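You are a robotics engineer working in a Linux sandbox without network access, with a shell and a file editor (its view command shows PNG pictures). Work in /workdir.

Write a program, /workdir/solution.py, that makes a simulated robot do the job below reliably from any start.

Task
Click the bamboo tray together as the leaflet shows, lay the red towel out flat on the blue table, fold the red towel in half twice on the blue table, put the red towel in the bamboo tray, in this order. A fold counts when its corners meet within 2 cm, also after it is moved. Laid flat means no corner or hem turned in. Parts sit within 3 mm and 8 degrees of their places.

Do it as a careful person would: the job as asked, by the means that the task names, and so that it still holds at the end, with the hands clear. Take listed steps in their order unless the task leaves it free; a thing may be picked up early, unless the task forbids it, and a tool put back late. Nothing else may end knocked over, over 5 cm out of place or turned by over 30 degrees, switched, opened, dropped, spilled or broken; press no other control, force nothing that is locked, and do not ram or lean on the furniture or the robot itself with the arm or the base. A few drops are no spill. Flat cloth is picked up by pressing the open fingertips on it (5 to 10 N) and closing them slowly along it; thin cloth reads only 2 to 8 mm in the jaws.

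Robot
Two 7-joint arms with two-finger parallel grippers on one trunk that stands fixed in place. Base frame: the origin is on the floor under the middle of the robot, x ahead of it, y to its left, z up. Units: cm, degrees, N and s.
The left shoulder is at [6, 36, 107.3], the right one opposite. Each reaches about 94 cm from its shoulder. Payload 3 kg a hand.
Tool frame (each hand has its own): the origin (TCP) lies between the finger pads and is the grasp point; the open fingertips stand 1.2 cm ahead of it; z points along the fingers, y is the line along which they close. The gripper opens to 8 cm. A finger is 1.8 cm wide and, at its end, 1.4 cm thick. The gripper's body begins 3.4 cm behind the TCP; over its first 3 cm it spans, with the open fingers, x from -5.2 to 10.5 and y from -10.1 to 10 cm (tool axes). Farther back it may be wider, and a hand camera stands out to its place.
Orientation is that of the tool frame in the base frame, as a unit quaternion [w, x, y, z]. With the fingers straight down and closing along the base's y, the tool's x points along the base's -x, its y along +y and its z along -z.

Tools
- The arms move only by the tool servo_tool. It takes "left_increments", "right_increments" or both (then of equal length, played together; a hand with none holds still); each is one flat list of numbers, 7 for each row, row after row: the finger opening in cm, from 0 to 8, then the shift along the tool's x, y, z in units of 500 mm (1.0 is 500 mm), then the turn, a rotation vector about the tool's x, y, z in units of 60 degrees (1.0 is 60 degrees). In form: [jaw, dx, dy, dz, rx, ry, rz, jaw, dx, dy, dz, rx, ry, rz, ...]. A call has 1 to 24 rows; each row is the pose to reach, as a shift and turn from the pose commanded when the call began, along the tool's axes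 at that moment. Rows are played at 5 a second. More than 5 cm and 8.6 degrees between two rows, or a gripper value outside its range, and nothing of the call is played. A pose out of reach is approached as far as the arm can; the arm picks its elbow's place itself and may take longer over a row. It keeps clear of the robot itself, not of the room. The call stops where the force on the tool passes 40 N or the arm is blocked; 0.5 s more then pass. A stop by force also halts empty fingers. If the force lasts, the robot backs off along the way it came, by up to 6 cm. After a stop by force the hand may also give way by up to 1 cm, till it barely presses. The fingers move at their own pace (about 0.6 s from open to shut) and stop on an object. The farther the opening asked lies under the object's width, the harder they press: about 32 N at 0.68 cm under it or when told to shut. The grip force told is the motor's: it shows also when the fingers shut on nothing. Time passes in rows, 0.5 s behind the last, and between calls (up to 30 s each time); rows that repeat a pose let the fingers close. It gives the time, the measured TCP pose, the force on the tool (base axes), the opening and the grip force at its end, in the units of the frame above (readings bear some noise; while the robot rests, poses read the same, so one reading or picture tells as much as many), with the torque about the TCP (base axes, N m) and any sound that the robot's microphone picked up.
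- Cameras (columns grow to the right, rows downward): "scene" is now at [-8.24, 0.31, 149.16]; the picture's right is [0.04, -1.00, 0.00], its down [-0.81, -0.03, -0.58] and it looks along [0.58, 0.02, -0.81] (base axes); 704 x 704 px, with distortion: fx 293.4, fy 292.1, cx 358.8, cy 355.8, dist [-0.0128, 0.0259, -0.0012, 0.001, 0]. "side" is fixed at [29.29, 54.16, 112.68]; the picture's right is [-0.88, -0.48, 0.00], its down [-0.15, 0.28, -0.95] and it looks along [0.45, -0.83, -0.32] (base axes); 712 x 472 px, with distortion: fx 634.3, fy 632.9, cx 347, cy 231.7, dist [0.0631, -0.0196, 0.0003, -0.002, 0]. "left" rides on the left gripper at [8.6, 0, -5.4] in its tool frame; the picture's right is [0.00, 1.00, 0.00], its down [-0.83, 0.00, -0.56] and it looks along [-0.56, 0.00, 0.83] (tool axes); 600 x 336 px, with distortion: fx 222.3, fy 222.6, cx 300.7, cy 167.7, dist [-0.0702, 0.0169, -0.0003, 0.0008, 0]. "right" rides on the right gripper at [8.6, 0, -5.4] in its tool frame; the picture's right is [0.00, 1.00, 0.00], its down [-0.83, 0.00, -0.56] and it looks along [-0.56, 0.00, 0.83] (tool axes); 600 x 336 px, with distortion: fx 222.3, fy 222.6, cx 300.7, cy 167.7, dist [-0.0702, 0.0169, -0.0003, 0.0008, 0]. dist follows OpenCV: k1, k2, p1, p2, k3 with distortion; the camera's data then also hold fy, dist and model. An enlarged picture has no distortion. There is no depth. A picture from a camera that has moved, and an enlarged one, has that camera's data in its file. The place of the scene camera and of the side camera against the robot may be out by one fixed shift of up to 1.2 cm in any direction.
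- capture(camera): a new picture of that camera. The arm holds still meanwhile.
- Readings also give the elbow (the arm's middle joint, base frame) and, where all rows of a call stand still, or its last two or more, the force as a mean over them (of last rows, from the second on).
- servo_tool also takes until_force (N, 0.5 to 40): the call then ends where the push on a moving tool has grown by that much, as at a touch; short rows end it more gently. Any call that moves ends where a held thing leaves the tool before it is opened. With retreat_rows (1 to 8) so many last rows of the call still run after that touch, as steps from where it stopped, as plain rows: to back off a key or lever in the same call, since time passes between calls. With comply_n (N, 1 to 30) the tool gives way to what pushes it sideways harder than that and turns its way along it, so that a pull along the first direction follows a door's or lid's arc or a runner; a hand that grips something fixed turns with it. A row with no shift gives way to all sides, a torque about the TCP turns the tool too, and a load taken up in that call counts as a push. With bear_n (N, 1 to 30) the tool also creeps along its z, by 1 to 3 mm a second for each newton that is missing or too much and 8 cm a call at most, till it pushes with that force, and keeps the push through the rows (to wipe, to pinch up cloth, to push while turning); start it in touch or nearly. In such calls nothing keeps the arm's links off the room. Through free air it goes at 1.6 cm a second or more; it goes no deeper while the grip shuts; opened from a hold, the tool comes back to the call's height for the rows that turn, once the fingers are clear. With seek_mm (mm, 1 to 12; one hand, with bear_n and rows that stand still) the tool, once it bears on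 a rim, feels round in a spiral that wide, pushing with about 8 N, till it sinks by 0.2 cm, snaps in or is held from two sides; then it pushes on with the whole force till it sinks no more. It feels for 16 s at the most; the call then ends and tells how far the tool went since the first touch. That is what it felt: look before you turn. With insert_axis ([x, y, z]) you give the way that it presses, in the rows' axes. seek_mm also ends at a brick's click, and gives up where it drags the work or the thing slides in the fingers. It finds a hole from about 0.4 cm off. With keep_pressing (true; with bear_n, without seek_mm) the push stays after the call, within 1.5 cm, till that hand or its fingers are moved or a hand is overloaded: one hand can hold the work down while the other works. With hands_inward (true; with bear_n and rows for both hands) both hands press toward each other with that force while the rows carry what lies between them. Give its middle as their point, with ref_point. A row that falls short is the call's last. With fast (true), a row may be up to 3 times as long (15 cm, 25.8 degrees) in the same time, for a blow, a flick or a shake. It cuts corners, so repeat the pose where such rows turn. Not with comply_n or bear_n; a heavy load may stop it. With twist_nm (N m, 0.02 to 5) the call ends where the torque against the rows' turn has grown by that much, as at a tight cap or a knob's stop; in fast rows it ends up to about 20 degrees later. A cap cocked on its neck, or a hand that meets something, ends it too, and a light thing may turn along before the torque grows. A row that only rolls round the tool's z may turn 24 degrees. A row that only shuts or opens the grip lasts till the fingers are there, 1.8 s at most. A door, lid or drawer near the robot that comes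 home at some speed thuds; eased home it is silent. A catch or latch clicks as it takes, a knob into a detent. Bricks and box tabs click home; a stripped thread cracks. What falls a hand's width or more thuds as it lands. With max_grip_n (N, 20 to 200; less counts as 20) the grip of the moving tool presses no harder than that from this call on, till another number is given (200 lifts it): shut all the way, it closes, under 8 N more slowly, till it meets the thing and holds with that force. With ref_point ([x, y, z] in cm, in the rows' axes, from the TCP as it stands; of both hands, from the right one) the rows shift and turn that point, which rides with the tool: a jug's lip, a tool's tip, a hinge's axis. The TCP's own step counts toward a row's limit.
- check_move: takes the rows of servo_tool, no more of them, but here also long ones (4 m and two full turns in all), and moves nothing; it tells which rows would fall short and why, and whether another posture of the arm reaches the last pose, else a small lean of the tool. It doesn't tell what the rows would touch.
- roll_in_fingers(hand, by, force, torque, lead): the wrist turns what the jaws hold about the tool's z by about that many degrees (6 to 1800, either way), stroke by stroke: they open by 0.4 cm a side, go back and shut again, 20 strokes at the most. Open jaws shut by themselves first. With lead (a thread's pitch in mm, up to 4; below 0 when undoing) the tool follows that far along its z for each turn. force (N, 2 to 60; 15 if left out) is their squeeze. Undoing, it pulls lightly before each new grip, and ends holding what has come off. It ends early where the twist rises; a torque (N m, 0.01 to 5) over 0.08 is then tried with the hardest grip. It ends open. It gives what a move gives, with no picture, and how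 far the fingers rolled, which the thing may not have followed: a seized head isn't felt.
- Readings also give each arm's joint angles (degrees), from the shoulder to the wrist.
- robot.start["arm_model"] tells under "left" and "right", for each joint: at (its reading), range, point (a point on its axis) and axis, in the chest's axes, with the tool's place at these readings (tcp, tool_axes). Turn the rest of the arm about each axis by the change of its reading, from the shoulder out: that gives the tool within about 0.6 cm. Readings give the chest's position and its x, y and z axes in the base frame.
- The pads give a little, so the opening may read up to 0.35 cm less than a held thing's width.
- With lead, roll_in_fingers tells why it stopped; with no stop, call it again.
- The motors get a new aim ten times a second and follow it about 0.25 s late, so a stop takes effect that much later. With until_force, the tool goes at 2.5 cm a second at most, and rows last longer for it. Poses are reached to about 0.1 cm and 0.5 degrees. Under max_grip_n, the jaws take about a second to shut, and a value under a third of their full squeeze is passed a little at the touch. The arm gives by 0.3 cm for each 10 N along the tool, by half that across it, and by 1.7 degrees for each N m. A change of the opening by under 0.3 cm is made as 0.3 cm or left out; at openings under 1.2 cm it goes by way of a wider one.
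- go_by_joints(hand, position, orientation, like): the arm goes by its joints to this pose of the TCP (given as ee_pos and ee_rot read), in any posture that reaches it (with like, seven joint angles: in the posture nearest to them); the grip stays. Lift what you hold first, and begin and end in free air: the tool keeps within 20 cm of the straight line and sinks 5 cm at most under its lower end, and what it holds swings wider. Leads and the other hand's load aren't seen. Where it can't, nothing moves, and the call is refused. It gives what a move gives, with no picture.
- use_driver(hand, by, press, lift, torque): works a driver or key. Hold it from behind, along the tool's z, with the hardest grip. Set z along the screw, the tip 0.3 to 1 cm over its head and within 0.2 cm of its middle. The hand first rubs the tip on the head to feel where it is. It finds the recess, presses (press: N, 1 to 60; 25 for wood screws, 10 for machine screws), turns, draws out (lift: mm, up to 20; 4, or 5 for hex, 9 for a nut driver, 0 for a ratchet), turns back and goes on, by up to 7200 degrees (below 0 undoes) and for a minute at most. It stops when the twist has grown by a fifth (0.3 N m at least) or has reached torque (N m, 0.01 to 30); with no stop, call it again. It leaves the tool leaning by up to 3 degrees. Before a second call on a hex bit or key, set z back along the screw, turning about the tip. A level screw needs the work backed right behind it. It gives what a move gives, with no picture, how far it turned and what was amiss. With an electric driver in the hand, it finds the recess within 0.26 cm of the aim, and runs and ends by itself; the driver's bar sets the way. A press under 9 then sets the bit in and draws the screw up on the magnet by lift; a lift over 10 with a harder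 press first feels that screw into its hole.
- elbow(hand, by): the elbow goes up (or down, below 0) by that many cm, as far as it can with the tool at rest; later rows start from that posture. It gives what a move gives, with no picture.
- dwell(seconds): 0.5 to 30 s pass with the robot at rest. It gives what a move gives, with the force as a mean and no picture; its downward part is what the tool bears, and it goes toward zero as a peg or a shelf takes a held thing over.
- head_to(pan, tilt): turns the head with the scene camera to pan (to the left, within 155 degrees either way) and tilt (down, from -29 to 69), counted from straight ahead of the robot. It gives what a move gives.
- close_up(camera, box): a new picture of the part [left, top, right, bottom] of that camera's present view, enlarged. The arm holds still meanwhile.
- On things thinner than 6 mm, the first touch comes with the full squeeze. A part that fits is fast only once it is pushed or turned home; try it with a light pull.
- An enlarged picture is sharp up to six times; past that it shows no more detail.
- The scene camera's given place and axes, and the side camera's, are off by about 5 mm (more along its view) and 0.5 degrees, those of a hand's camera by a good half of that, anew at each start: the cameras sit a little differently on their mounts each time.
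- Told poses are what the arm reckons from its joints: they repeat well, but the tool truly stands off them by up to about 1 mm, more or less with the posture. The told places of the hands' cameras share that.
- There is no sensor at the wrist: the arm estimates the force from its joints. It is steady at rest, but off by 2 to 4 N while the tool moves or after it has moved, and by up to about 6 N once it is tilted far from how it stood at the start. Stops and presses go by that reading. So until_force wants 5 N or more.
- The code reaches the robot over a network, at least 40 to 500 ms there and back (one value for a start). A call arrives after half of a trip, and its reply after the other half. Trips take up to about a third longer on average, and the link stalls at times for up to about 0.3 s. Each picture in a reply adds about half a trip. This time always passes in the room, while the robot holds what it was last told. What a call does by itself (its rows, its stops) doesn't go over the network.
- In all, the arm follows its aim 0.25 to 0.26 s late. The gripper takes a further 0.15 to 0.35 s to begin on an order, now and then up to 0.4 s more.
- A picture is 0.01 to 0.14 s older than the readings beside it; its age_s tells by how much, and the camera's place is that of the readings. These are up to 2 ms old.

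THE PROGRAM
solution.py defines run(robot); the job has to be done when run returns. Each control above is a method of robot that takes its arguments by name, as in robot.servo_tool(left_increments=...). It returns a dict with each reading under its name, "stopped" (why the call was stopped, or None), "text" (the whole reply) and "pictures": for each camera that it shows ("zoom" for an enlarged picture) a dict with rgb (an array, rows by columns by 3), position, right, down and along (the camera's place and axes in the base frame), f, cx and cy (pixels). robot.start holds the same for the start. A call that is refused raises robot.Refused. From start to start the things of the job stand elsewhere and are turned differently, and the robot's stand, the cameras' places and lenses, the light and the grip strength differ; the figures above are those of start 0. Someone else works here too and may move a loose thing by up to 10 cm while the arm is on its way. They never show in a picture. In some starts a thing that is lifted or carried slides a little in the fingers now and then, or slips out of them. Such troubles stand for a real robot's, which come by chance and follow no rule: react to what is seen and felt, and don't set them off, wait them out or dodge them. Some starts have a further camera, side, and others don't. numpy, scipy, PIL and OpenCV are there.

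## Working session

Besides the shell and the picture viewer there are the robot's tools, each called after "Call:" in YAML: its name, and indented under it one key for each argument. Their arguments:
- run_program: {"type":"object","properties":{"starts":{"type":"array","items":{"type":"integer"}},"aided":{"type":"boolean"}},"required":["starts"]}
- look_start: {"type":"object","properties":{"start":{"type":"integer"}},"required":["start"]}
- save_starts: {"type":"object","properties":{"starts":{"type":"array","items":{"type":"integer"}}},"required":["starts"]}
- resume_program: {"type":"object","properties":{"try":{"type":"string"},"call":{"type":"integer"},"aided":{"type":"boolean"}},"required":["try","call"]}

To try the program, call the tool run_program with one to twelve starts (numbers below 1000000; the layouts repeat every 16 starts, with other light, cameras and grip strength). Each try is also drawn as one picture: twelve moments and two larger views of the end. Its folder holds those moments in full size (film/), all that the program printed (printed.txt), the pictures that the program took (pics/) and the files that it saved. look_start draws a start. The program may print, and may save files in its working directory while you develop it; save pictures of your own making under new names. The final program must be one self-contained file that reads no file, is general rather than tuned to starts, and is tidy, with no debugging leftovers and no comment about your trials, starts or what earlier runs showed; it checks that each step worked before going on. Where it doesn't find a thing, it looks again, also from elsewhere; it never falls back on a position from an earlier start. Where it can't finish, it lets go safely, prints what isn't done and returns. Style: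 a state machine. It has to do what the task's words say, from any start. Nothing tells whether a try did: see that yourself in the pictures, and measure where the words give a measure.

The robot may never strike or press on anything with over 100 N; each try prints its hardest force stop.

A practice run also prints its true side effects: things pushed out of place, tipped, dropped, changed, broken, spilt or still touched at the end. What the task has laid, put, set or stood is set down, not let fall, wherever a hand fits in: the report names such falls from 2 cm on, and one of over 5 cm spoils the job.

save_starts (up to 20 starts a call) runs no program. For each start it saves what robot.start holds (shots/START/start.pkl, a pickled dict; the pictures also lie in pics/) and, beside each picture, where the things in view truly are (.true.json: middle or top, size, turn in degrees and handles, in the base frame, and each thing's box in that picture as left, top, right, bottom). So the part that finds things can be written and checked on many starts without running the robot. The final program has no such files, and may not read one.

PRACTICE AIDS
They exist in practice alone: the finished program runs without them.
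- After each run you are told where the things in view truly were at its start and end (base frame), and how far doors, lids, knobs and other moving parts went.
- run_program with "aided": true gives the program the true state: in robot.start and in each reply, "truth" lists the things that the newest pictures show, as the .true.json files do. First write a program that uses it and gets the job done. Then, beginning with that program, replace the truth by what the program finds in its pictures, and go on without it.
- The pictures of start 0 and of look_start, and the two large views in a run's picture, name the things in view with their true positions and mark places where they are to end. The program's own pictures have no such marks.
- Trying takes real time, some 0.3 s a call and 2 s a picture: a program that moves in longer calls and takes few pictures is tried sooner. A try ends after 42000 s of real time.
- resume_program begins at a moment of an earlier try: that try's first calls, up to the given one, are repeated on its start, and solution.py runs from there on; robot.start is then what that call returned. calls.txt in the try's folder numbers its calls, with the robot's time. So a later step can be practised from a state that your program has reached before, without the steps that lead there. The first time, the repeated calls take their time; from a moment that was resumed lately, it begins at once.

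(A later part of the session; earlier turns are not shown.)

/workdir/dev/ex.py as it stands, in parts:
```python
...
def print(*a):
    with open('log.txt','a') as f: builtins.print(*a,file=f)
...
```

```bash
cd /workdir; cat src/h_assembly.py
```

```text
# ---------------------------------------------------------------- putting the tray together

def top_grip(kind, along=0.0):
    """The tool in the frame of a standing part that it holds from above."""
    return hand_at((along, 0, SHAPES[kind].high[2] - 0.5), 0)


class Assembly(Workplace):
    """The states that click the parts into the tray. The right hand does the work, the left helps."""

    fumbled = None              # where the next part lay when the fingers last failed to take it
    bared = 0                   # how often the towel was drawn off a part
    mirages = ()                # places where a close look showed no part after all

    @property
    def kind(self):
        """The part of the leaflet's next step."""
        return next(kind for k, (kind, _) in enumerate(SITES) if k not in self.seated)

    def open_table(self, points):
        """Which points lie on the bare table within the right hand's reach."""
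        return self.bare(points, 1) & (np.linalg.norm((points - shoulder("right"))[..., :2], axis=-1) < 94)

    def parts_in(self, view, inside):
        """The loose parts that a view shows on the table, or inside the tray, as (score, kind, pose)."""
        if inside:
            kinds = [self.kind]
            where = spot(self.tray), TOP + FLOOR, lambda points: in_tray(self.tray, points)
        else:
            kinds = sorted((kind for k, (kind, _) in enumerate(SITES) if k not in self.seated), key="block".__eq__)
            where = spot(self.table) + 30 * X, TOP, self.open_table
        found, known = [], self.seated_parts()
        for kind in kinds:
            pose, score = find_part(view, kind, *where, self.tray, known)
            if score > 0.6 and (kind == self.kind or score < 1): log("  seen", view.n, kind, score, *(() if pose is None else (spot(pose), is_lying(pose), versus(view, kind, pose))))  #DEV
            if score > 0.7:
                red = sample(view.colour("towel"), view.project(carry(pose, SHAPES[kind].core))).mean()
                if red > 0.03: log("  red", red)  #DEV
                doubt = 0.25 * sum(np.linalg.norm(middle_of(kind, pose) - point) < 3 for point in self.mirages)
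                found.append((score * (red < 0.12) - doubt, kind, pose))
                known = known + [(SHAPES[kind], pose)]
        return found

    def part_near(self, view, point):
        """The next part's pose and score in a view of the right hand: on the table, in the tray or at its site."""
        kind, tray = self.kind, self.tray
        known = [self.own_hand(), *self.seated_parts(), *((SHAPES[other], at) for other, at in self.loose[1:])]
        found = [find_part(view, kind, point, floor, lambda p: region(p) & (np.linalg.norm(p - point, axis=-1) < 20), tray, known)
                 for floor, region in ((TOP, self.open_table), (TOP + FLOOR, lambda p: in_tray(tray, p, -2)))]
        colour = part_colour(view, kind, point, tray)
        found += [search(view, SHAPES[kind], [tray @ site], cells((-0.4, 0.5), (-0.4, 0.5), 0.2), colour, 0.2, 1, known)
                  for k, (other, site) in enumerate(SITES) if other == kind and k not in self.seated
                  if sample(colour, view.project(carry(tray @ site, SHAPES[kind].core))).mean() > 0.6]
        log("  near", view.n, *((round(s, 2), spot(p), is_lying(p), versus(view, kind, p)) for p, s in found if s > 0.4))  #DEV
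        return max(found, key=lambda item: item[1])

    def find_again(self):
        """Look from above for the part that was last under the right hand."""
        point = spot(self.arms.pose("right")) * [1, 1, 0] + TOP * Z
        self.arms.park(jaw=8.0)
        self.follow_tray()
        self.arms.travel({"right": looking_at(point, 33, 180, 22)})
        pose, score = self.part_near(self.eyes.hand("right"), point)
        if score < 0.6:
            return self.find_parts
        self.loose[0] = self.kind, pose
        return self.pick

    def looks_for_parts(self):
        """Ever wider looks for the parts; each gives what it shows and the score that ends the search."""
        (x, y, _), front, middle = spot(self.tray), self.front, self.table[1, 3]
        yield self.parts_in(self.eyes.scene((front, front + 48), (middle - 36, middle + 26)), False), SURE
        yield self.parts_in(self.eyes.scene((x - 20, x + 20), (y - 20, y + 20)), True), SURE
        for aside in (-36, 36):
            yield self.parts_in(self.eyes.scene((front, front + 60), (middle + aside - 32, middle + aside + 32)), False), 1.1
        for heading in (270, 200) if self.kind != "rail" else ():
            self.arms.travel({"right": looking_at((front + 26, middle - 6, TOP), 38, heading, 0)})
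            yield self.parts_in(self.eyes.hand("right"), False), 1.15

    def find_parts(self):
        """Find the next part; if it shows nowhere, the towel may lie on it."""
        self.arms.park(jaw=8.0)
        self.follow_tray()
        seen, best = [], 0
        for found, enough in self.looks_for_parts():
            seen = sorted(seen + found, key=lambda item: (item[1] != self.kind, -item[0]))
            best = max([score for score, kind, _ in seen if kind == self.kind], default=0)
            if best > enough:
                break
        self.loose = []
        for _, kind, pose in seen:
            if all(np.linalg.norm(middle_of(kind, pose) - middle_of(*other)) > 2.5 for other in self.loose):
                self.loose.append((kind, pose))
        return self.draw_tray_near if best > (SURE if self.kind == "rail" else 0.8) else self.draw_towel_aside

    def draw_tray_near(self):
        """Slide the tray toward the robot if its far side is out of easy reach."""
        def effort(tray):
            return max(min(strain("right", tray @ site @ flip @ top_grip(kind)) for flip in (np.eye(4), HALF_TURN))
                       for k, (kind, site) in enumerate(SITES) if k not in self.seated)

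        log("  effort", effort(self.tray))  #DEV
        if effort(self.tray) > 0.05 and not in_tray(self.tray, spot(self.loose[0][1])):
            options = [(3 * effort(tray) + 0.02 * np.linalg.norm(way), tray)
                       for way in cells((-20, 0), (-6, 7), 2.0) for tray in [shift(*way) @ self.tray]
                       if on_table(self.table, carry(tray, TRAY_BODY.corners), 1).all()]
            for cost, tray in sorted(options, key=lambda item: item[0]):
                if cost < 3 * effort(self.tray) and self.way_is_clear(tray):
                    log("  slide", spot(self.tray), spot(tray), effort(tray))  #DEV
                    self.slide_tray(tray)
                    break
        return self.pick

    def plan_grasp(self, pose, lift=0.0):
        """The best way to take the next part: the tool's pose, the opening, the part's pose in the tool, the room."""
        kind, lying, others = self.kind, is_lying(pose), self.obstacles()
        shape, middle, heading = SHAPES[kind], middle_of(kind, pose), bearing(pose[:3, 0])
        openings = [{"rail": 3.6, "board": 7.2, "block": 6.2}[kind]] if lying else [3.6, 2.4]
        height = middle[2] - shape.high[1] + TIP + 0.15 + lift if lying else pose[2, 3] + shape.high[2] - 0.5
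        tilts = (0, 8, -8) if kind == "rail" else (0,) if lying else (0, 8, -8, 16, -16, 24, -24, 32, -32)
        hands, options = {opening: hand_shape(opening) for opening in openings}, []
        for flip, along, lean, tilt, opening in itertools.product(
                (0, 180), (0, 1.2, -1.2, 2.4, -2.4), (0, 10, -10, 20, -20), tilts, openings):
            if lying and (along < 0 or lean < 0):
                continue
            corner = 0.9 * abs(np.sin(np.radians(lean))) + lying * (opening / 2 + 1.4) * abs(np.sin(np.radians(tilt)))
            square = hand_at((*middle[:2], height + corner), heading + flip) @ shift(along, 0, 0)
            tool = square @ turn(X, tilt) @ turn(Y, -lean)
            cost = strain("right", tool) + abs(along) / shape.high[0] + abs(lean) / 50 + abs(tilt) / (30 - 20 * lying)
            cost += abs(winding("right", tool)) / 2000 + (openings[0] - opening) / 2
            options.append((cost, tool, opening, inverse(square @ turn(Y, -lean)) @ pose))
        least, best = np.inf, None
        for cost, tool, opening, held in sorted(options, key=lambda item: item[0]):
            if cost >= least:
                break
            room = min(gap(hands[opening], tool, others), carry(tool, hands[opening].prisms[0].corners)[:, 2].min() - TOP)
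            cost += 2 * max(0, 1.2 - room) + 5 * max(0, 0.3 - room)
            if cost < least:
                least, best = cost, (tool, opening, held, room)
        log("  grasp", least, "room", best[3], best[1], spot(best[0]), slant(best[0]), winding("right", best[0]))  #DEV
        return best

    def pick(self):
        """Look at the next part from close by, take it and lift it."""
        arms, (kind, pose) = self.arms, self.loose[0]
        tool, opening, _, _ = self.plan_grasp(pose)
        aside = tool[:3, 1] * np.sign(tool[:3, 1] @ (shoulder("right") - spot(tool))) * [1, 1, 0]
        arms.travel({"right": shift(*(4.5 * aside + 9 * Z)) @ tool}, jaw=max(opening, 3.6))
        view = self.eyes.hand("right")
        hidden = [self.own_hand()] + [(SHAPES[other], at) for other, at in self.loose[1:]]
        pose, score = search(view, SHAPES[kind], [slid(pose, (0, 0, yaw)) for yaw in range(-12, 13, 3)],
                             cells((-2, 2.1), (-2, 2.1), 0.25), part_colour(view, kind, spot(pose), self.tray), 0.25, 2, hidden)
        log("  close", view.n, score, difference(self.loose[0][1], pose)[[0, 1, 5]], versus(view, kind, pose))  #DEV
        if score < SURE:
            other, merit = self.part_near(view, spot(pose))
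            if merit > max(0.75, score + 0.2):
                self.loose[0] = kind, other
                return self.pick
            if score < 0.55:
                self.mirages += (middle_of(*self.loose[0]),)
                return self.find_parts
        self.loose[0] = kind, pose
        if self.bared < 2 and sample(view.colour("towel"), view.project(carry(pose, SHAPES[kind].core))).mean() > 0.08:
            return self.draw_towel_aside
        around = view.project(middle_of(kind, pose) + cells((-5, 5), (-5, 5), 0.5, -0.6))
        tool, opening, held, room = self.plan_grasp(pose, 0.35 * (sample(view.colour("towel"), around).mean() > 0.03))
        if room < 0.15 or self.fumbled is not None and np.linalg.norm(middle_of(kind, pose) - self.fumbled) < 2:
            return self.shove
        self.fumbled = middle_of(kind, pose)
        above = tool @ shift(0, 0, -5)
        arms.travel({"right": above}, height=above[2, 3] + 4, step=4.5, jaw=opening)
        if not arms.move("right", tool, step=1.5, until_force=10):
            raise Trouble(f"the fingers do not get down round the {kind}")
        arms.grip(["right"], 0)
        across = {"rail": 1.0}.get(kind, SHAPES[kind].high[2]) if is_lying(pose) else 1.3
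        log("  gripped", arms.width("right"), arms.reading["right_finger_force"], arms.force("right"))  #DEV
        if abs(arms.width("right") - across) > 0.35:
            arms.grip(["right"], opening)
            raise Trouble(f"the {kind} is not squarely in the fingers")
        self.held, self.fumbled = held, None
        arms.move("right", raised(tool, 2.5), raised(shift(*(aside * 1.5)) @ tool, 9), step=3)
        self.check_hold()
        return self.stand_up if is_lying(pose) else self.align

    def shove(self):
        """Press on a part that is hard to take, and slide it to where the fingers have room round it."""
        arms, (kind, pose), others = self.arms, self.loose[0], self.obstacles()
        top = np.r_[middle_of(kind, pose)[:2], carry(pose, SHAPES[kind].points)[:, 2].max()]
        open_hand, shut_hand = hand_shape(6), hand_shape(0)
        inward = toward(bearing(shoulder("right") - top))
        start = max((tips_at(top, bearing(pose[:3, 0]) + quarter, lean * inward)
                     for quarter in range(0, 360, 90) for lean in (0, 12, 24, 36)),
                    key=lambda tool: (min(1, gap(shut_hand, tool, others)) - strain("right", tool)
                                      - np.linalg.norm(slant(tool)) / 100))

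        def merit(way):
            grasps = [tips_at(top + way - 1.1 * Z, bearing(pose[:3, 0]) + flip) for flip in (0, 180)]
            return (max(min(1.5, gap(open_hand, tool, others)) - strain("right", tool) for tool in grasps)
                    + sum(min(1.5, gap(SHAPES[kind], shift(*(way * share)) @ pose, others)) for share in (0.3, 0.65, 1))
                    - 9 * (not on_table(self.table, top + way, 5)) - np.linalg.norm(way) / 30)

        way = max((far * toward(angle) for far in (4, 7, 11) for angle in range(0, 360, 20)), key=merit)
        self.fumbled = None
        arms.travel({"right": raised(start, 5)}, height=top[2] + 9, step=4.5, jaw=0)
        if not arms.move("right", raised(start, -0.6), step=0.5, until_force=6):
            touch = arms.pose("right")
            arms.play({"right": [(0, shift(*(way * share)) @ touch) for share in np.r_[0, 0, np.linspace(0, 1, 12)]]}, bear_n=6)
        log("  shoved", top, way, tips(arms.pose("right")), arms.force("right"))  #DEV
        arms.rise(["right"], 8)
        return self.find_again

    def check_hold(self):
        if self.arms.width("right") < 0.6:
            raise Trouble(f"the {self.kind} has slipped out of the fingers")

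    def stand_up(self):
        """Turn a lying part upright: the left hand takes its end and rolls it, the right takes it anew."""
        arms, kind = self.arms, self.kind
        shape = SHAPES[kind]
        way = np.sign(self.held[0, 0])                       # the part's x along the tool's x, or against it
        level = hand_at((min(self.front + 19, 61), -6, TOP + 17), -75)
        flat = motion(np.r_[0, 0, 0, 0, np.degrees(np.arcsin(way * self.held[2, 0])), 0])
        arms.travel({"right": raised(level @ flat, -7)}, height=TOP + 10, step=4.5)
        arms.move("right", level @ flat, rest=1)
        part = arms.pose("right") @ self.held @ (np.eye(4) if way > 0 else HALF_TURN)
        reach = shape.high[0] - 1.1
        hold = shift(-reach, 0, 2.7 if kind == "rail" else shape.middle[2]) @ turn(Y, 90) @ HALF_TURN
        roll = -90 * np.sign(part[:3, 2] @ np.cross(level[:3, 0], Z))
        lying = part @ shift(*shape.middle) @ turn(X, -4 * np.sign(part[2, 1]) * (kind == "rail")) @ shift(*-shape.middle)
        left = lying @ hold
        ready = turn(left[:3, 2], roll) @ left
        ready = placed(ready, spot(left) - 12 * left[:3, 2])
        arms.travel({"left": hand_at(spot(ready) + [0, 12, 8], 180)}, jaw=4.5)
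        if not (arms.move("left", ready, step=9) and arms.move("left", left @ shift(0, 0, -5), step=9)
                and arms.move("left", left, step=2.5, rest=1)):
            raise Trouble("the left hand does not reach the part")
        arms.grip(["left"], 0)
        log("  left holds", arms.width("left"), arms.force("left"), arms.force("right"))  #DEV
        if abs(arms.width("left") - 1.3) > 0.35:
            raise Trouble(f"the left hand has missed the {kind}")
        arms.grip(["right"], 8.0)
        self.held = None
        upright = placed(ready, spot(left))
        right = upright @ inverse(hold) @ top_grip(kind, max(0, 4.5 - reach))
        arms.move("right", raised(right, 4))
        arms.move("left", upright, step=9, rest=1)
        arms.move("right", right, jaw=4.0, step=1.5, rest=1)
        arms.grip(["right"], 0)
        log("  right holds", arms.width("right"), arms.force("left"), arms.force("right"))  #DEV
        if abs(arms.width("right") - 1.3) > 0.35:
            raise Trouble(f"the right hand has missed the {kind}")
        self.held = inverse(arms.pose("right")) @ arms.pose("left") @ inverse(hold)
        arms.grip(["left"], 4.5)
        arms.move("left", upright @ shift(0, 0, -10), hand_at(spot(ready) + [0, 12, 8], 180), step=9)
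        return self.align

    def held_in(self, view):
        """The held part's pose in the tool as the hand's camera shows it; it may have slid in the fingers."""
        tool, hidden, fits = self.arms.pose("right"), [self.own_hand()], []
        for along, pitch in itertools.product((0, 0.3, -0.3, 0.9, -0.9), (0, 8, -8)):
            def held(n):
                return motion([along + n[0], n[1], n[2], 0, pitch + n[3], 0]) @ self.held

            numbers, (share,) = fit(lambda n: [(view, view.camera, SHAPES[self.kind], tool @ held(n), hidden)],
                                    np.array([0.5, 0.1, 0.4, 3] if pitch else [0.5, 0.1, 0.1, 0.25]), (14, 6, 3, 2))
            fits.append((share - 0.02 * abs(along) - 0.12 * bool(pitch), held(numbers)))
        share, held = max(fits, key=lambda item: item[0])
        log("  held", view.n, share, difference(np.eye(4), held @ inverse(self.held))[[0, 1, 2, 4]], "before", versus(view, self.kind, tool @ self.held), "after", versus(view, self.kind, tool @ held))  #DEV
        pickle.dump((view.n, self.kind, self.held, self.tray), open("held.pkl", "ab"))  #DEV
        if share < 0.4:
            raise Trouble(f"the {self.kind} sits askew in the fingers")
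        return held

    def align(self):
        """Carry the held part to its place, and see from high and from low how the tray and the part stand."""
        arms, kind = self.arms, self.kind

        def cost(item):
            tool = self.tray @ item[1] @ inverse(self.held)
            crowded = max(0, 1 - gap(hand_shape(2), tool, self.surroundings(self.loose[1:])))
            unwinding = abs(winding("right", tool) - winding("right", arms.pose("right")))
            return strain("right", tool) + 3 * crowded + unwinding / 900

        def look(aside, height):
            inward = unit((spot(self.tray) - spot(self.tray @ site)) * [1, 1, 0])
            goal = placed(self.tray @ site, spot(self.tray @ site) * [1, 1, 0] + aside * inward + (TOP + RIM + height) * Z)
            arms.travel({"right": goal @ inverse(self.held)}, height=TOP + 13, step=4.5)
            self.check_hold()
            return self.eyes.hand("right")

        def hidden():
            return [self.own_hand(), (SHAPES[kind], arms.pose("right") @ self.held), *self.seated_parts()]

        self.site = min(((k, site @ flip) for k, (other, site) in enumerate(SITES) for flip in (np.eye(4), HALF_TURN)
                         if other == kind and k not in self.seated), key=cost)
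        site = self.site[1]
        self.tray = self.tray_in(look(10, 12), hidden())
        view = look(4, 3.5)
        self.held = self.held_in(view)
        numbers, (share,) = fit(lambda n: [(view, view.camera, TRAY_WITH_PINS, slid(self.tray, n), hidden())],
                                np.array([0.2, 0.2, 0.5]), (6, 4, 2.5, 2))
        self.tray = slid(self.tray, numbers)
        log("  low", share, numbers, versus(view, "tray", self.tray))  #DEV
        return self.insert if share > 0.4 else self.align

    def enter_slot(self, site):
        """Dip one corner into the slot, bring it up against its side and its end, and swing the rest in after it."""
        arms, length, grip = self.arms, SHAPES[self.kind].high[0], inverse(self.held)
        end = np.sign(grip[0, 3] + 0.5 * grip[0, 0])
        side = np.sign(site[:3, 1] @ (shoulder("right") - spot(site)))

        def dipped(depth, back, aside, roll, rise=0.8):
            """The tool's pose with the leading corner that deep and that far from its place."""
            corner = np.array([end * length, side * 0.6, 0])
            return (site @ shift(*(corner + [-end * back, -side * aside, RIM - FLOOR - depth]))
                    @ turn(Y, end * np.degrees(rise / length)) @ turn(X, -side * roll) @ shift(*-corner) @ grip)

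        arms.move("right", dipped(-1.5, 0.7, 0.3, 10), dipped(-0.4, 0.7, 0.3, 10), step=2, rest=2)
        arms.move("right", dipped(0.27, 0.7, 0.3, 10), dipped(0.3, 0.7, 0.3, 10), dipped(0.42, 0.7, -0.2, 10),
                  *(dipped(0.7 - roll / 40, 0.7, -0.15, roll) for roll in (8, 6, 4, 2, 0)),
                  dipped(0.7, -0.2, -0.05, 0), step=0.17)
        log("  slid", difference(dipped(0.7, -0.2, -0.05, 0), arms.pose("right")), arms.force("right"))  #DEV
        arms.move("right", *(dipped(0.7, max(-0.5, 0.6 * rise - 0.68), -0.05, 0, rise) for rise in np.linspace(0.7, 0, 8)),
                  dipped(1.6, -0.45, -0.05, 0, 0), step=0.2, until_force=12)
        log("  swung", difference(dipped(1.6, -0.1, -0.05, 0, 0), arms.pose("right")), arms.force("right"))  #DEV
        arms.play({"right": [(0, arms.pose("right"))] * 5}, bear_n=12)

    def enter_pins(self, site):
        """Lower the rail's feet onto the pins, feeling round if they land on top, and press till it clicks."""
        arms, home, clicks = self.arms, site @ inverse(self.held), self.arms.clicks
        arms.move("right", raised(home, 2.5), raised(home, 1.5), step=2, rest=2)
        arms.move("right", raised(home, 0.55), step=0.2, until_force=5)
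        log("  eased", difference(home, arms.pose("right")), arms.force("right"))  #DEV
        if arms.pose("right")[2, 3] > home[2, 3] + 0.68:
            arms.play({"right": [(0, arms.pose("right"))] * 3}, bear_n=10, seek_mm=3, insert_axis=(-home[2, :3]).tolist())
            log("  sought", difference(home, arms.pose("right")), arms.force("right"), extra(arms.reading))  #DEV
        for force in (12, 22, 30):
            if arms.clicks == clicks and arms.pose("right")[2, 3] < home[2, 3] + 0.75:
                arms.play({"right": [(0, arms.pose("right"))] * 6}, bear_n=force)
                log("  pressed", force, difference(home, arms.pose("right")), arms.force("right"))  #DEV
        if arms.clicks == clicks and arms.pose("right")[2, 3] < home[2, 3] + 0.4:
            arms.move("right", raised(arms.pose("right"), -1.6), step=0.08)
            log("  forced", difference(home, arms.pose("right")), arms.force("right"))  #DEV
        if arms.clicks == clicks:
            raise Trouble("the rail has not clicked home")

    def insert(self):
        """Put the held part in, check that it is home and let go of it."""
        arms, kind = self.arms, self.kind
        index, site = self.site[0], self.tray @ self.site[1]
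        if kind == "rail":
            self.enter_pins(site)
        else:
            self.enter_slot(site)
            log("  home", difference(site @ inverse(self.held), arms.pose("right")), arms.force("right"))  #DEV
            if abs(difference(site, arms.pose("right") @ self.held)[2]) > 0.35:
                raise Trouble(f"the {kind} has not gone down into its slot")
        arms.grip(["right"], 4.0)
        self.held = None
        self.seated.append(index)
        self.loose = []
        arms.rise(["right"], 8)
        view = self.eyes.hand("right")  #DEV
        pickle.dump((view.n, kind, site, self.tray), open("seat.pkl", "ab"))  #DEV
        log("  seated", view.n, versus(view, kind, site), versus(view, "tray", self.tray))  #DEV
        return self.carry_on

    def put_part_down(self):
        """Set a part that a hand still holds down in the tray, or under the left hand on the table."""
        arms = self.arms
        holding = [hand for hand in HANDS if arms.jaw[hand] == 0 and arms.width(hand) > 0.6]
        if "right" in holding and self.held is not None:
            if arms.pose("left")[2, 2] > -0.5:
                arms.grip(["left"], 5.0)
                arms.move("left", arms.pose("left") @ shift(0, 0, -12))
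            arms.move("right", raised(arms.pose("right"), 4), step=1)
            if arms.width("right") > 0.6 and arms.reading["stopped"] is None:
                heading = wrap(bearing(self.tray[:3, 0]), 200, 180)
                arms.travel({"right": hand_at(spot(self.tray) + 9 * Z, heading)}, height=TOP + 14, step=4.5)
            holding = ["right"]
        for hand in holding[::-1]:
            arms.move(hand, placed(arms.pose(hand), [*spot(arms.pose(hand))[:2], TOP + 1.5]), step=0.5, until_force=6)
            arms.grip([hand], min(8.0, arms.width(hand) + 2.5))
            arms.move(hand, arms.pose(hand) @ shift(0, 0, -6), step=2)
        self.held = None
```

View /workdir/start0/pics/000_scene.png

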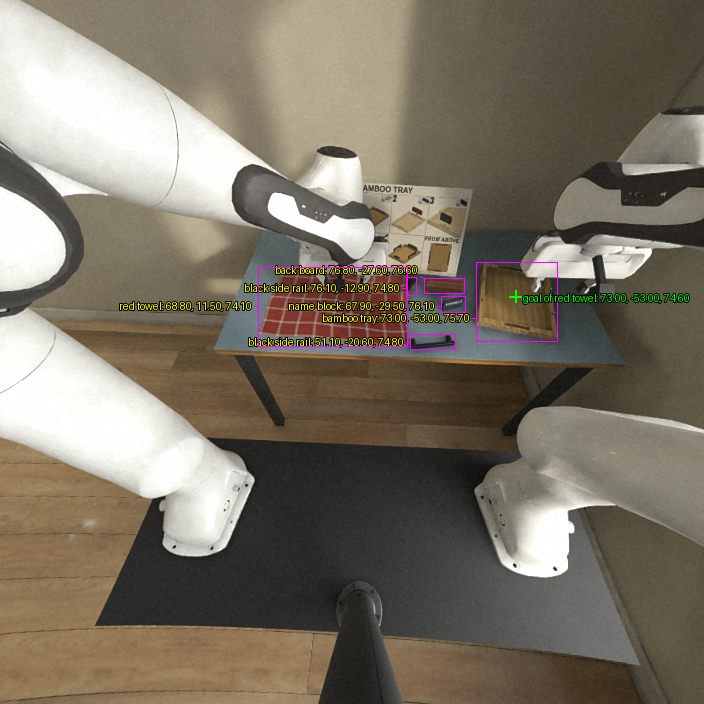

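```bash
cd /workdir; ls pics | head -30; ls runs | head -20; ls runs/001* runs/002* | head -50; cat src/b_shapes.py; ls dev
```

```text
002_start2
003_start2
005_start18
005_start34
005_start36
007_start114
007_start130
007_start146
007_start18
007_start2
007_start34
007_start50
007_start66
007_start82
007_start98
008_start114
008_start130
008_start146
008_start162
008_start178
runs/002_start2:
calls.txt
film
film.png
pics
printed.txt
solution.py


# ---------------------------------------------------------------- shapes

class Prism:
    """A convex ring of points, drawn out along a vector."""

    def __init__(self, ring, along):
        self.ring, self.along = np.array(ring, float), np.array(along, float)
        self.corners = np.r_[self.ring, self.ring + self.along]
        self.middle = self.corners.mean(0)
        sides = np.cross(np.roll(self.ring, -1, 0) - self.ring, self.along)
        sides *= np.sign(np.sum(sides * (self.ring - self.middle), 1))[:, None]
        self.normals = np.array([unit(n) for n in (*sides, -self.along, self.along)])
        self.offsets = np.sum(self.normals * [*self.ring, self.ring[0], self.ring[0] + self.along], 1)

    def edges(self):
        """Both ends of each edge and the normals of its two faces."""
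        for k, a in enumerate(self.ring):
            b = self.ring[(k + 1) % len(self.ring)]
            yield a, b, self.normals[k], self.normals[-2]
            yield a + self.along, b + self.along, self.normals[k], self.normals[-1]
            yield b, b + self.along, self.normals[k], self.normals[(k + 1) % len(self.ring)]

    def distance(self, points):
        return (points @ self.normals.T - self.offsets).max(-1)

    def hides(self, points, eye):
        depth = points @ self.normals.T - self.offsets + 0.01
        rate = (eye - points) @ self.normals.T
        with np.errstate(divide="ignore", invalid="ignore"):
            cross = -depth / rate
        enter = np.where(rate < 0, cross, 0).max(1)
        leave = np.where(rate >= 0, cross, 1).min(1)
        return enter < leave


def box(x, y, z):
    return Prism([(x[0], y[0], z[0]), (x[1], y[0], z[0]), (x[1], y[1], z[0]), (x[0], y[1], z[0])],
                 (0, 0, z[1] - z[0]))


def post(x, y, radius, z, sides=18):
    return Prism([(x, y, z[0]) + radius * toward(a) for a in range(0, 360, 360 // sides)], (0, 0, z[1] - z[0]))


class Shape:
    """A solid of prisms with points along its edges.

    marks are further outlines on its top; letters are points on its print and on the blank face below it.
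    """

    def __init__(self, prisms, marks=(), letters=None, pitch=0.35):
        self.prisms, self.letters = prisms, letters
        edges = [edge for prism in prisms for edge in prism.edges()]
        edges += [(a, b, Z, Z) for mark in marks for a, b in zip(mark.ring, np.roll(mark.ring, -1, 0))]
        samples = []
        for a, b, one, other in edges:
            count = max(1, round(np.linalg.norm(b - a) / pitch))
            samples += [(a + (b - a) * (k + 0.5) / count, unit(b - a), one, other) for k in range(count)]
        self.points, self.tangents, self.one, self.other = np.array(samples).transpose(1, 0, 2)
        bend = np.sum(self.one * self.other, 1)
        self.sharp = (bend < 0.5) | (bend > 0.9999)
        self.low, self.high = self.points.min(0), self.points.max(0)
        self.middle = (prisms[0].corners.min(0) + prisms[0].corners.max(0)) / 2
        self.core = np.concatenate([(self.points[mine][::3] + prism.middle) / 2 for prism in prisms
                                    for mine in [prism.distance(self.points) < 0.01]])

    def distance(self, points):
        return np.min([prism.distance(points) for prism in self.prisms], 0)

    def seen_from(self, eye):
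        """Indices of the edge points that show, and their weights: outline counts more than creases."""
        one = np.sum((eye - self.points) * self.one, 1) > 0
        other = np.sum((eye - self.points) * self.other, 1) > 0
        weight = (one != other) + 0.4 * (one & other & self.sharp)
        shown = np.flatnonzero(weight)
        for prism in self.prisms if len(self.prisms) > 1 else ():
            shown = shown[~prism.hides(self.points[shown], eye)]
        return shown, weight[shown]


def rounded_board(length, thickness, height, radius):
    arc = [(length / 2 - radius, height - radius) + radius * toward(a)[:2] for a in np.linspace(0, 90, 6)]
    half = [(length / 2, 0), *arc]
    ring = half + [(-x, z) for x, z in reversed(half)]
    return Prism([(x, -thickness / 2, z) for x, z in ring], (0, thickness, 0))


# Each thing has x along its length, z up as it is to stand, and its origin under its middle.
TABLE = Shape([box((0, TABLE_SIZE[0]), (-TABLE_SIZE[1] / 2, TABLE_SIZE[1] / 2), (-0.01, 0))], pitch=2)
TRAY_BODY = box((-16.4, 16.4), (-12.4, 12.4), (0, RIM))
TRAY_HOLLOWS = [box((-14.4, 14.4), (-11, 11), (RIM, 3)), box((14.75, 16.05), (-7.05, 7.05), (RIM, 3)),
                box((-16.05, -14.75), (-4.05, 4.05), (RIM, 3))]
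TRAY = Shape([TRAY_BODY], TRAY_HOLLOWS, pitch=0.6)
TRAY_WITH_PINS = Shape([TRAY_BODY] + [post(x, y, 0.3, (RIM, RIM + 1), 8) for x in (6, -6) for y in (11.7, -11.7)],
                       TRAY_HOLLOWS)
TRAY_WALLS = Shape([box((x - 1, x + 1), (-12.4, 12.4), (0, RIM)) for x in (15.4, -15.4)]
                   + [box((-16.4, 16.4), (y - 0.7, y + 0.7), (0, RIM)) for y in (11.7, -11.7)]
                   + TRAY_WITH_PINS.prisms[1:], pitch=0.6)
BEHIND_LEAFLET = Shape([Prism([(0, -21, 0), (15.1, -21, 26.4), (20, -21, 26.4), (20, -21, 0)], 42 * Y)], pitch=1.0)
LEAFLET = Shape([Prism([(0, -21, 0.2), (15.1, -21, 26.4), (15.4, -21, 26.2), (0.3, -21, 0)], 42 * Y)], pitch=1.5)
SHAPES = {
    "board": Shape([rounded_board(14, 1.2, 5.2, 1.5)]),
    "block": Shape([box((-4, 4), (-0.6, 0.6), (0, 4.2))],
                   letters=[grid(np.linspace(-3, 3, 13), [0.6], z) for z in ((2.75, 3.35), (0.8, 1.6))]),
    "rail": Shape([box((-7.35, 7.35), (-0.7, 0.7), (2.5, 3.5)), post(-6, 0, 0.8, (0, 2.55)), post(6, 0, 0.8, (0, 2.55))]),
}
base0.py
build.py
bw.py
cal.pkl
cal2.pkl
cal3.pkl
cr.py
data.py
devtools.py
dry.py
e1.py
e2.py
e3.py
e30.py
e31.py
e32.py
e33.py
e34.py
e35.py
e36.py
e4.py
e5.py
e6.py
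ed.py
ex.py
ex2.py
f1.py
f2.py
fl2.py
flat.py
g1.py
g_tray_old.py
gaps.py
hl.py
ids.py
k5.py
k6.py
k7.py
k8.py
kin.py
lib.py
m.png
m0.png
m1.png
m2.png
mid.py
mk.py
mkexp.py
mont.py
o1
o2
p1.py
p2.py
p3.py
p4.py
p7.py
pin.py
q1.py
q2.pkl
q2.py
q3.py
show.py
sumc.py
t1.py
t10.py
t11.py
t12.py
t13.py
t14.py
t15.py
t16.py
t16b.py
t17.py
t18.py
t19.py
t2.py
t20.py
t21.py
t22.py
t23.py
t24.py
t25.py
t26.py
t3.py
t4.py
t5.py
t6.py
t7.py
t8.py
t9.py
truth.py
x1.py
x2.py
x3.py
x4.py
x5.py
x6.py
x7.py
x8.pyls: cannot access 'runs/001*': No such file or directory
```

```bash
cd /workdir; ls runs/002_start2/pics runs/003_start2/pics | head -40; grep -n "letters" src/*.py; cat runs/002_start2/solution.py | head -40
```

```text
runs/002_start2/pics:
000_left.json
000_left.png
000_right.json
000_right.png
000_scene.json
000_scene.png
000_side.json
000_side.png
003_scene.json
003_scene.png
004_zoom.json
004_zoom.png
006_right.json
006_right.png
008_zoom.json
008_zoom.png
009_zoom.json
009_zoom.png
010_zoom.json
010_zoom.png
011_zoom.json
011_zoom.png
012_zoom.json
012_zoom.png
015_right.json
015_right.png
016_zoom.json
016_zoom.png
018_right.json
018_right.png
019_zoom.json
019_zoom.png

runs/003_start2/pics:
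000_left.json
000_left.png
000_right.json
000_right.png
000_scene.json
src/b_shapes.py:50:    marks are further outlines on its top; letters are points on its print and on the blank face below it.
src/b_shapes.py:53:    def __init__(self, prisms, marks=(), letters=None, pitch=0.35):
src/b_shapes.py:54:        self.prisms, self.letters = prisms, letters
src/b_shapes.py:106:                   letters=[grid(np.linspace(-3, 3, 13), [0.6], z) for z in ((2.75, 3.35), (0.8, 1.6))]),
src/c_view.py:185:    if shape.letters is not None:
src/c_view.py:188:                                                             + shifts[:, None])).mean(1) for strip in shape.letters)
import numpy as np, cv2, time, pickle
from scipy.spatial.transform import Rotation as Rot
def qmat(q): return Rot.from_quat([q[1],q[2],q[3],q[0]]).as_matrix()
def matq(R):
    x,y,z,w=Rot.from_matrix(R).as_quat(); return [w,x,y,z]
DOWN=np.diag([-1.,1,-1])
def rz(a): return Rot.from_euler('z',a,degrees=True).as_matrix()
def ry(a): return Rot.from_euler('y',a,degrees=True).as_matrix()
def rx(a): return Rot.from_euler('x',a,degrees=True).as_matrix()
class Bot:
    def __init__(s,robot):
        s.r=robot; s.last=robot.start; s.jaw={h:(8.0 if robot.start[h+'_gripper_width']>7.8 else robot.start[h+'_gripper_width']) for h in('left','right')}
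    def pose(s,h): return np.array(s.last[h+'_ee_pos'],float),qmat(s.last[h+'_ee_rot'])
    def go(s,goals,step=4.5,turn=8.0,jaw=None,**kw):
        start={h:s.pose(h) for h in goals}
        if jaw: s.jaw.update(jaw)
        n=1
        for h,(p,R) in goals.items():
            p0,R0=start[h]
            n=max(n,int(np.ceil(np.linalg.norm(np.array(p)-p0)/step)),int(np.ceil(np.degrees(Rot.from_matrix(R0.T@R).magnitude())/turn)))
        for k0 in range(0,n,24):
            args={}
            for h,(p,R) in goals.items():
                p0,R0=start[h]; pc,Rc=s.pose(h); rv=Rot.from_matrix(R0.T@R).as_rotvec(); rows=[]
                for k in range(k0,min(n,k0+24)):
                    u=(k+1)/n
                    pk=p0+(np.array(p)-p0)*u; Rk=R0@Rot.from_rotvec(rv*u).as_matrix()
                    rows+=[s.jaw[h]]+list(Rc.T@(pk-pc)/50)+list(np.degrees(Rot.from_matrix(Rc.T@Rk).as_rotvec())/60)
                args[h+'_increments']=[float(v) for v in rows]
            t=time.time()
            s.last=s.r.servo_tool(**args,**kw)
            if s.last['stopped']: print('stopped',s.last['stopped']); break
        return s.last
def run(robot):
    b=Bot(robot)
    t=time.time()
    r=b.go({'left':([35,50,110],DOWN),'right':([35,-50,110],DOWN)})
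    print(r['text'],list(r['pictures']),r.keys(),time.time()-t)
    r=robot.head_to(pan=0,tilt=42); print(r['text'],list(r['pictures']),time.time()-t)
    r=robot.capture(camera='scene'); print(r['text'],list(r['pictures']),time.time()-t)
```

```bash
cd /workdir; python3 -c "
from PIL import Image
ims=[Image.open('runs/002_start2/pics/%03d_zoom.png'%n).convert('RGB') for n in (8,9,10,11)]
print([i.size for i in ims])
W=Image.new('RGB',(1400,1400))
for k,i in enumerate(ims):
    i.thumbnail((700,700)); W.paste(i,(700*(k%2),700*(k//2)))
W.save('dev/m.png')"
```

```text
[(600, 332), (600, 332), (600, 332), (600, 332)]
```

View /workdir/dev/m.png

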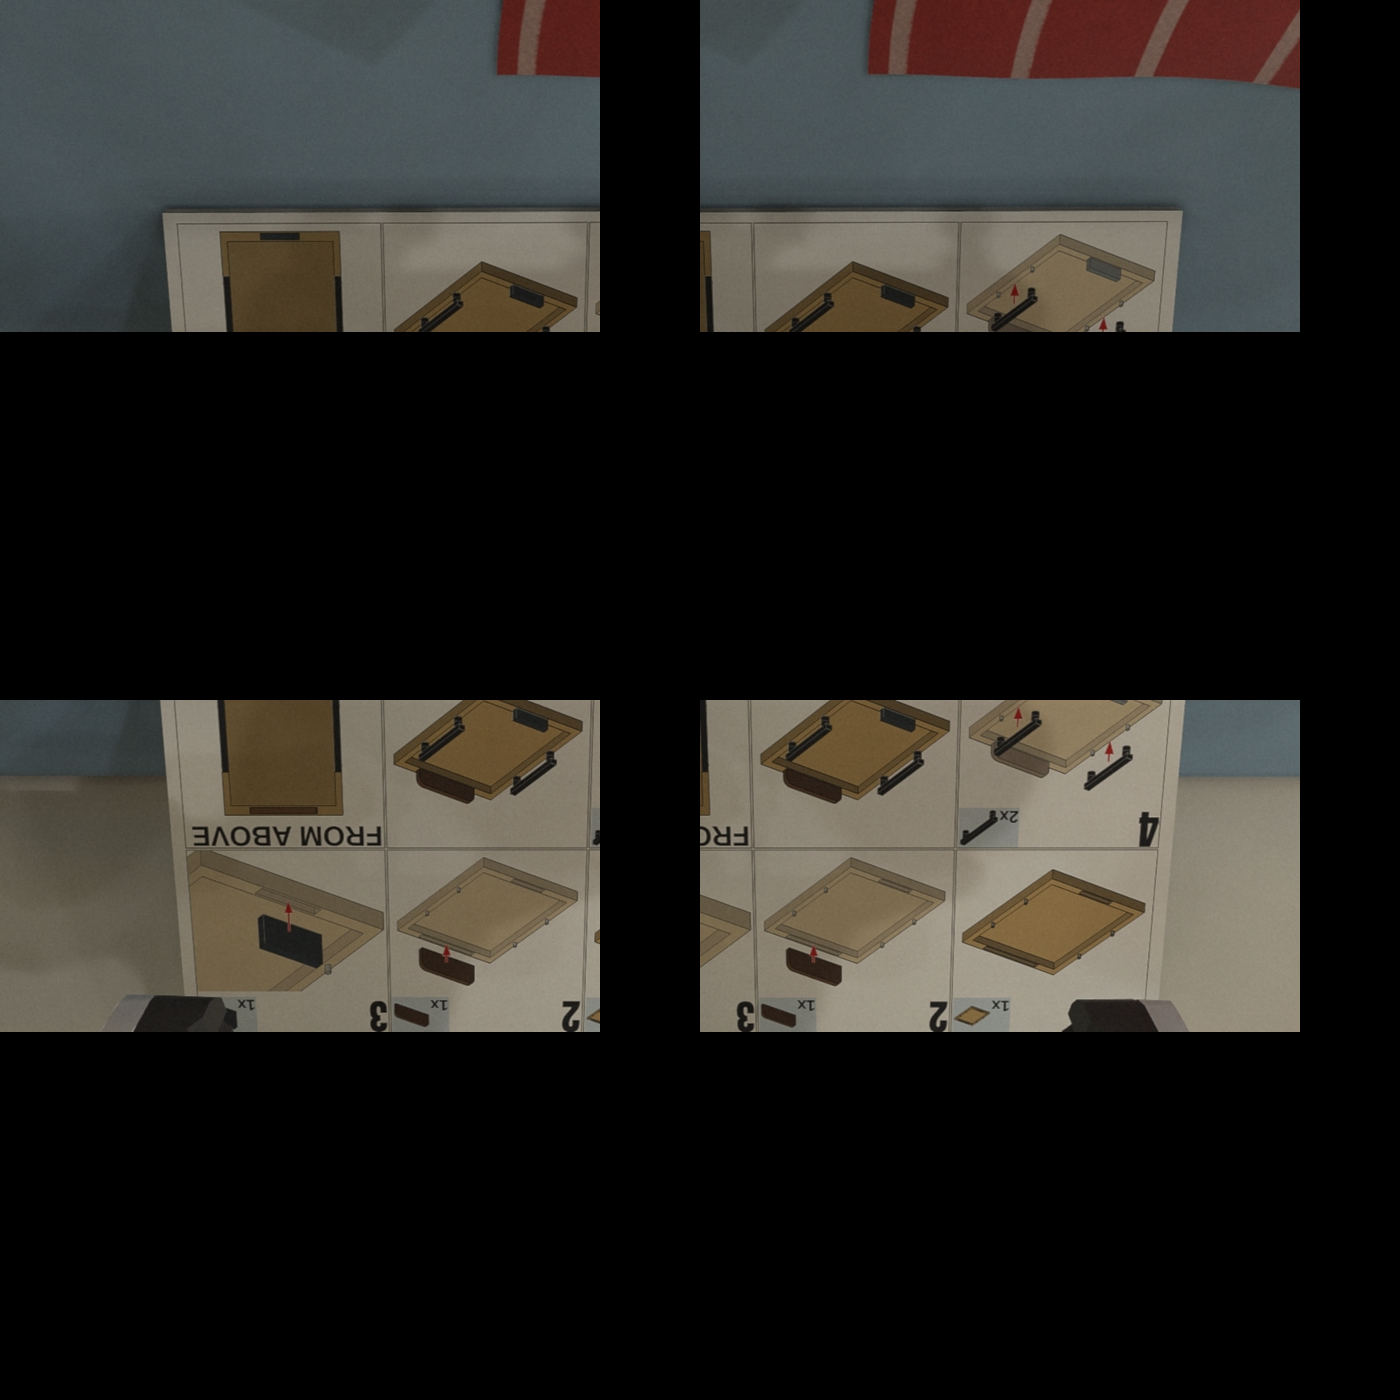

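```bash
cd /workdir; sed -n 165,208p src/c_view.py; ls runs/038_start356 runs/038_start356/film; grep -n "seated\|close\|==" runs/038_start356/log.txt | head -40
```

```text
    return placed(turn(Z, numbers[2]) @ pose, spot(pose) + [numbers[0], numbers[1], 0])


def settle(view, shape, pose, reach=0.5, hidden_by=()):
    """Fit a thing that rests on the table to one view."""
    wide = max(3.0, reach * view.scale(spot(pose)))
    numbers, _ = fit(lambda n: [(view, view.camera, shape, slid(pose, n), hidden_by)],
                              np.array([1.0, 1.0, 8.0]), (wide, (wide + 2) / 2, 2.5, 2))
    return slid(pose, numbers)


def likeness(view, shape, pose, shifts, grain, colour, band, hidden_by=()):
    """For each shift of the pose: edges along the outline, the colour within it, and none just outside."""
    points, _, normals, weight = view.outline(shape, pose, hidden_by=hidden_by)
    uv = view.project(carry(pose, points) + shifts[:, None])
    expected = weight * (normals[:, 0] - 1j * normals[:, 1]) ** 2 / (weight.sum() + 3)
    outer = weight == 1
    step = sample(colour, (uv - band * normals)[:, outer]) - sample(colour, (uv + band * normals)[:, outer])
    within = sample(colour, view.project(carry(pose, shape.core) + shifts[:, None]))
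    score = (sample(grain, uv) @ expected).real + 0.4 * step.sum(1) / (outer.sum() + 3) + 0.4 * within.mean(1)
    if shape.letters is not None:
        eye = unit(carry(inverse(pose), spot(view.camera)))
        text, blank = (sample(view.lettering(), view.project(carry(pose, strip * [1, np.sign(eye[1]), 1])
                                                             + shifts[:, None])).mean(1) for strip in shape.letters)
        score += 0.6 * ramp(abs(eye[1]), 0.1, 0.35) * (text - blank - 0.4)
    return score


def search(view, shape, poses, shifts, colour, step, count=4, hidden_by=(), free=1):
    """Try each pose at each shift (step apart) and fit the best few; gives the best pose and its score."""
    band = max(1.5, step * view.scale(spot(poses[0]) + shifts.mean(0)))
    grain, tried, fitted = view.grain(band / 2) * free, [], []
    for pose in poses:
        middle = shift(*shifts.mean(0)) @ pose
        score = likeness(view, shape, middle, shifts - shifts.mean(0), grain, colour, band, hidden_by)
        tried.append((score.max(), shift(*shifts[score.argmax()]) @ pose))
    starts = []
    for _, pose in sorted(tried, key=lambda item: -item[0]):
        if len(starts) < count and all(np.any(apart(pose, other) > [2 * step, 12]) for other in starts):
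            starts.append(pose)
            pose = settle(view, shape, pose, step, hidden_by)
            score = likeness(view, shape, pose, np.zeros((1, 3)), view.grain(1) * free, colour, 3, hidden_by)
            fitted.append((pose, score[0]))
    return max(fitted, key=lambda item: item[1])
runs/038_start356:
calls.txt
film
film.png
held.pkl
log.txt
pics
printed.txt
seat.pkl
solution.py
views.pkl

runs/038_start356/film:
00_0s.png
01_24s.png
02_57s.png
03_86s.png
04_114s.png
05_144s.png
06_181s.png
07_231s.png
08_294s.png
09_368s.png
10_454s.png
11_546s.png
2:   0.0 == look_round 0 0
4:   2.4 == calibrate 0 0
9:  24.7 == find_parts 0 0
12:  24.7 == draw_tray_near 0 0
14:  24.7 == pick 0 0
16:  40.5   close 9 1.53 [-0.05  0.04 -0.02] err [0.01 0.03 0.  ] yaw -0.3 tilt 0/0.0
19:  48.5 == align 0 0
23:  56.5 == insert 0 0
27:  72.0   seated 12 err [-0.46  0.03 -0.  ] yaw 0.3 tilt 0/0.0 err [ 0.02  0.31 -0.07] yaw 0.3 tilt 0/0.0
28:  72.0 == find_parts 1 0
31:  74.6 == draw_tray_near 1 0
33:  74.6 == pick 1 0
35:  87.4   close 15 1.02 [ 0.01  0.04 -0.68] err [-0.05  0.02  0.  ] yaw -0.6 tilt 0/0.0
38:  94.9 == align 1 0
42: 103.5 == insert 1 0
46: 119.2   seated 18 err [ 0.48  0.16 -0.  ] yaw -0.2 tilt 0/0.0 err [ 0.12 -0.32 -0.07] yaw 0.8 tilt 0/0.0
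47: 119.2 == find_parts 2 0
51: 122.0 == draw_tray_near 2 0
53: 122.0 == pick 2 0
55: 130.3   close 21 1.23 [ 0.07 -0.01 -0.02] err [ 0.02  0.07 -0.07] yaw -0.6 tilt 94/94.0
58: 137.8 == stand_up 2 0
61: 160.4 == align 2 0
65: 168.3 == insert 2 0
72: 182.8   seated 24 err [-0.15 -0.07  0.05] yaw -0.1 tilt 0/0.0 err [ 0.18  0.1  -0.07] yaw -0.1 tilt 0/0.0
73: 182.8 == find_parts 3 0
76: 185.8 == draw_tray_near 3 0
78: 185.8 == pick 3 0
80: 192.9   close 27 1.27 [0.12 0.01 0.01] err [ 0.05  0.07 -0.06] yaw -0.1 tilt 94/94.0
83: 201.1 == stand_up 3 0
86: 227.6 == align 3 0
90: 235.4 == insert 3 0
94: 244.9   seated 30 err [-0.09 -0.05  0.05] yaw -0.4 tilt 0/0.0 err [-0.01  0.03 -0.07] yaw -0.4 tilt 0/0.0
95: 244.9 == clear_table 4 0
104: 273.4 == spread 4 0
117: 320.2 == draw_to_edge 4 0
123: 335.2 == lay_out 4 0
135: 384.2 == fold 4 0
145: 420.3 == draw_to_edge 4 1
151: 434.6 == fold_again 4 1
160: 474.2 == draw_to_edge 4 2
```

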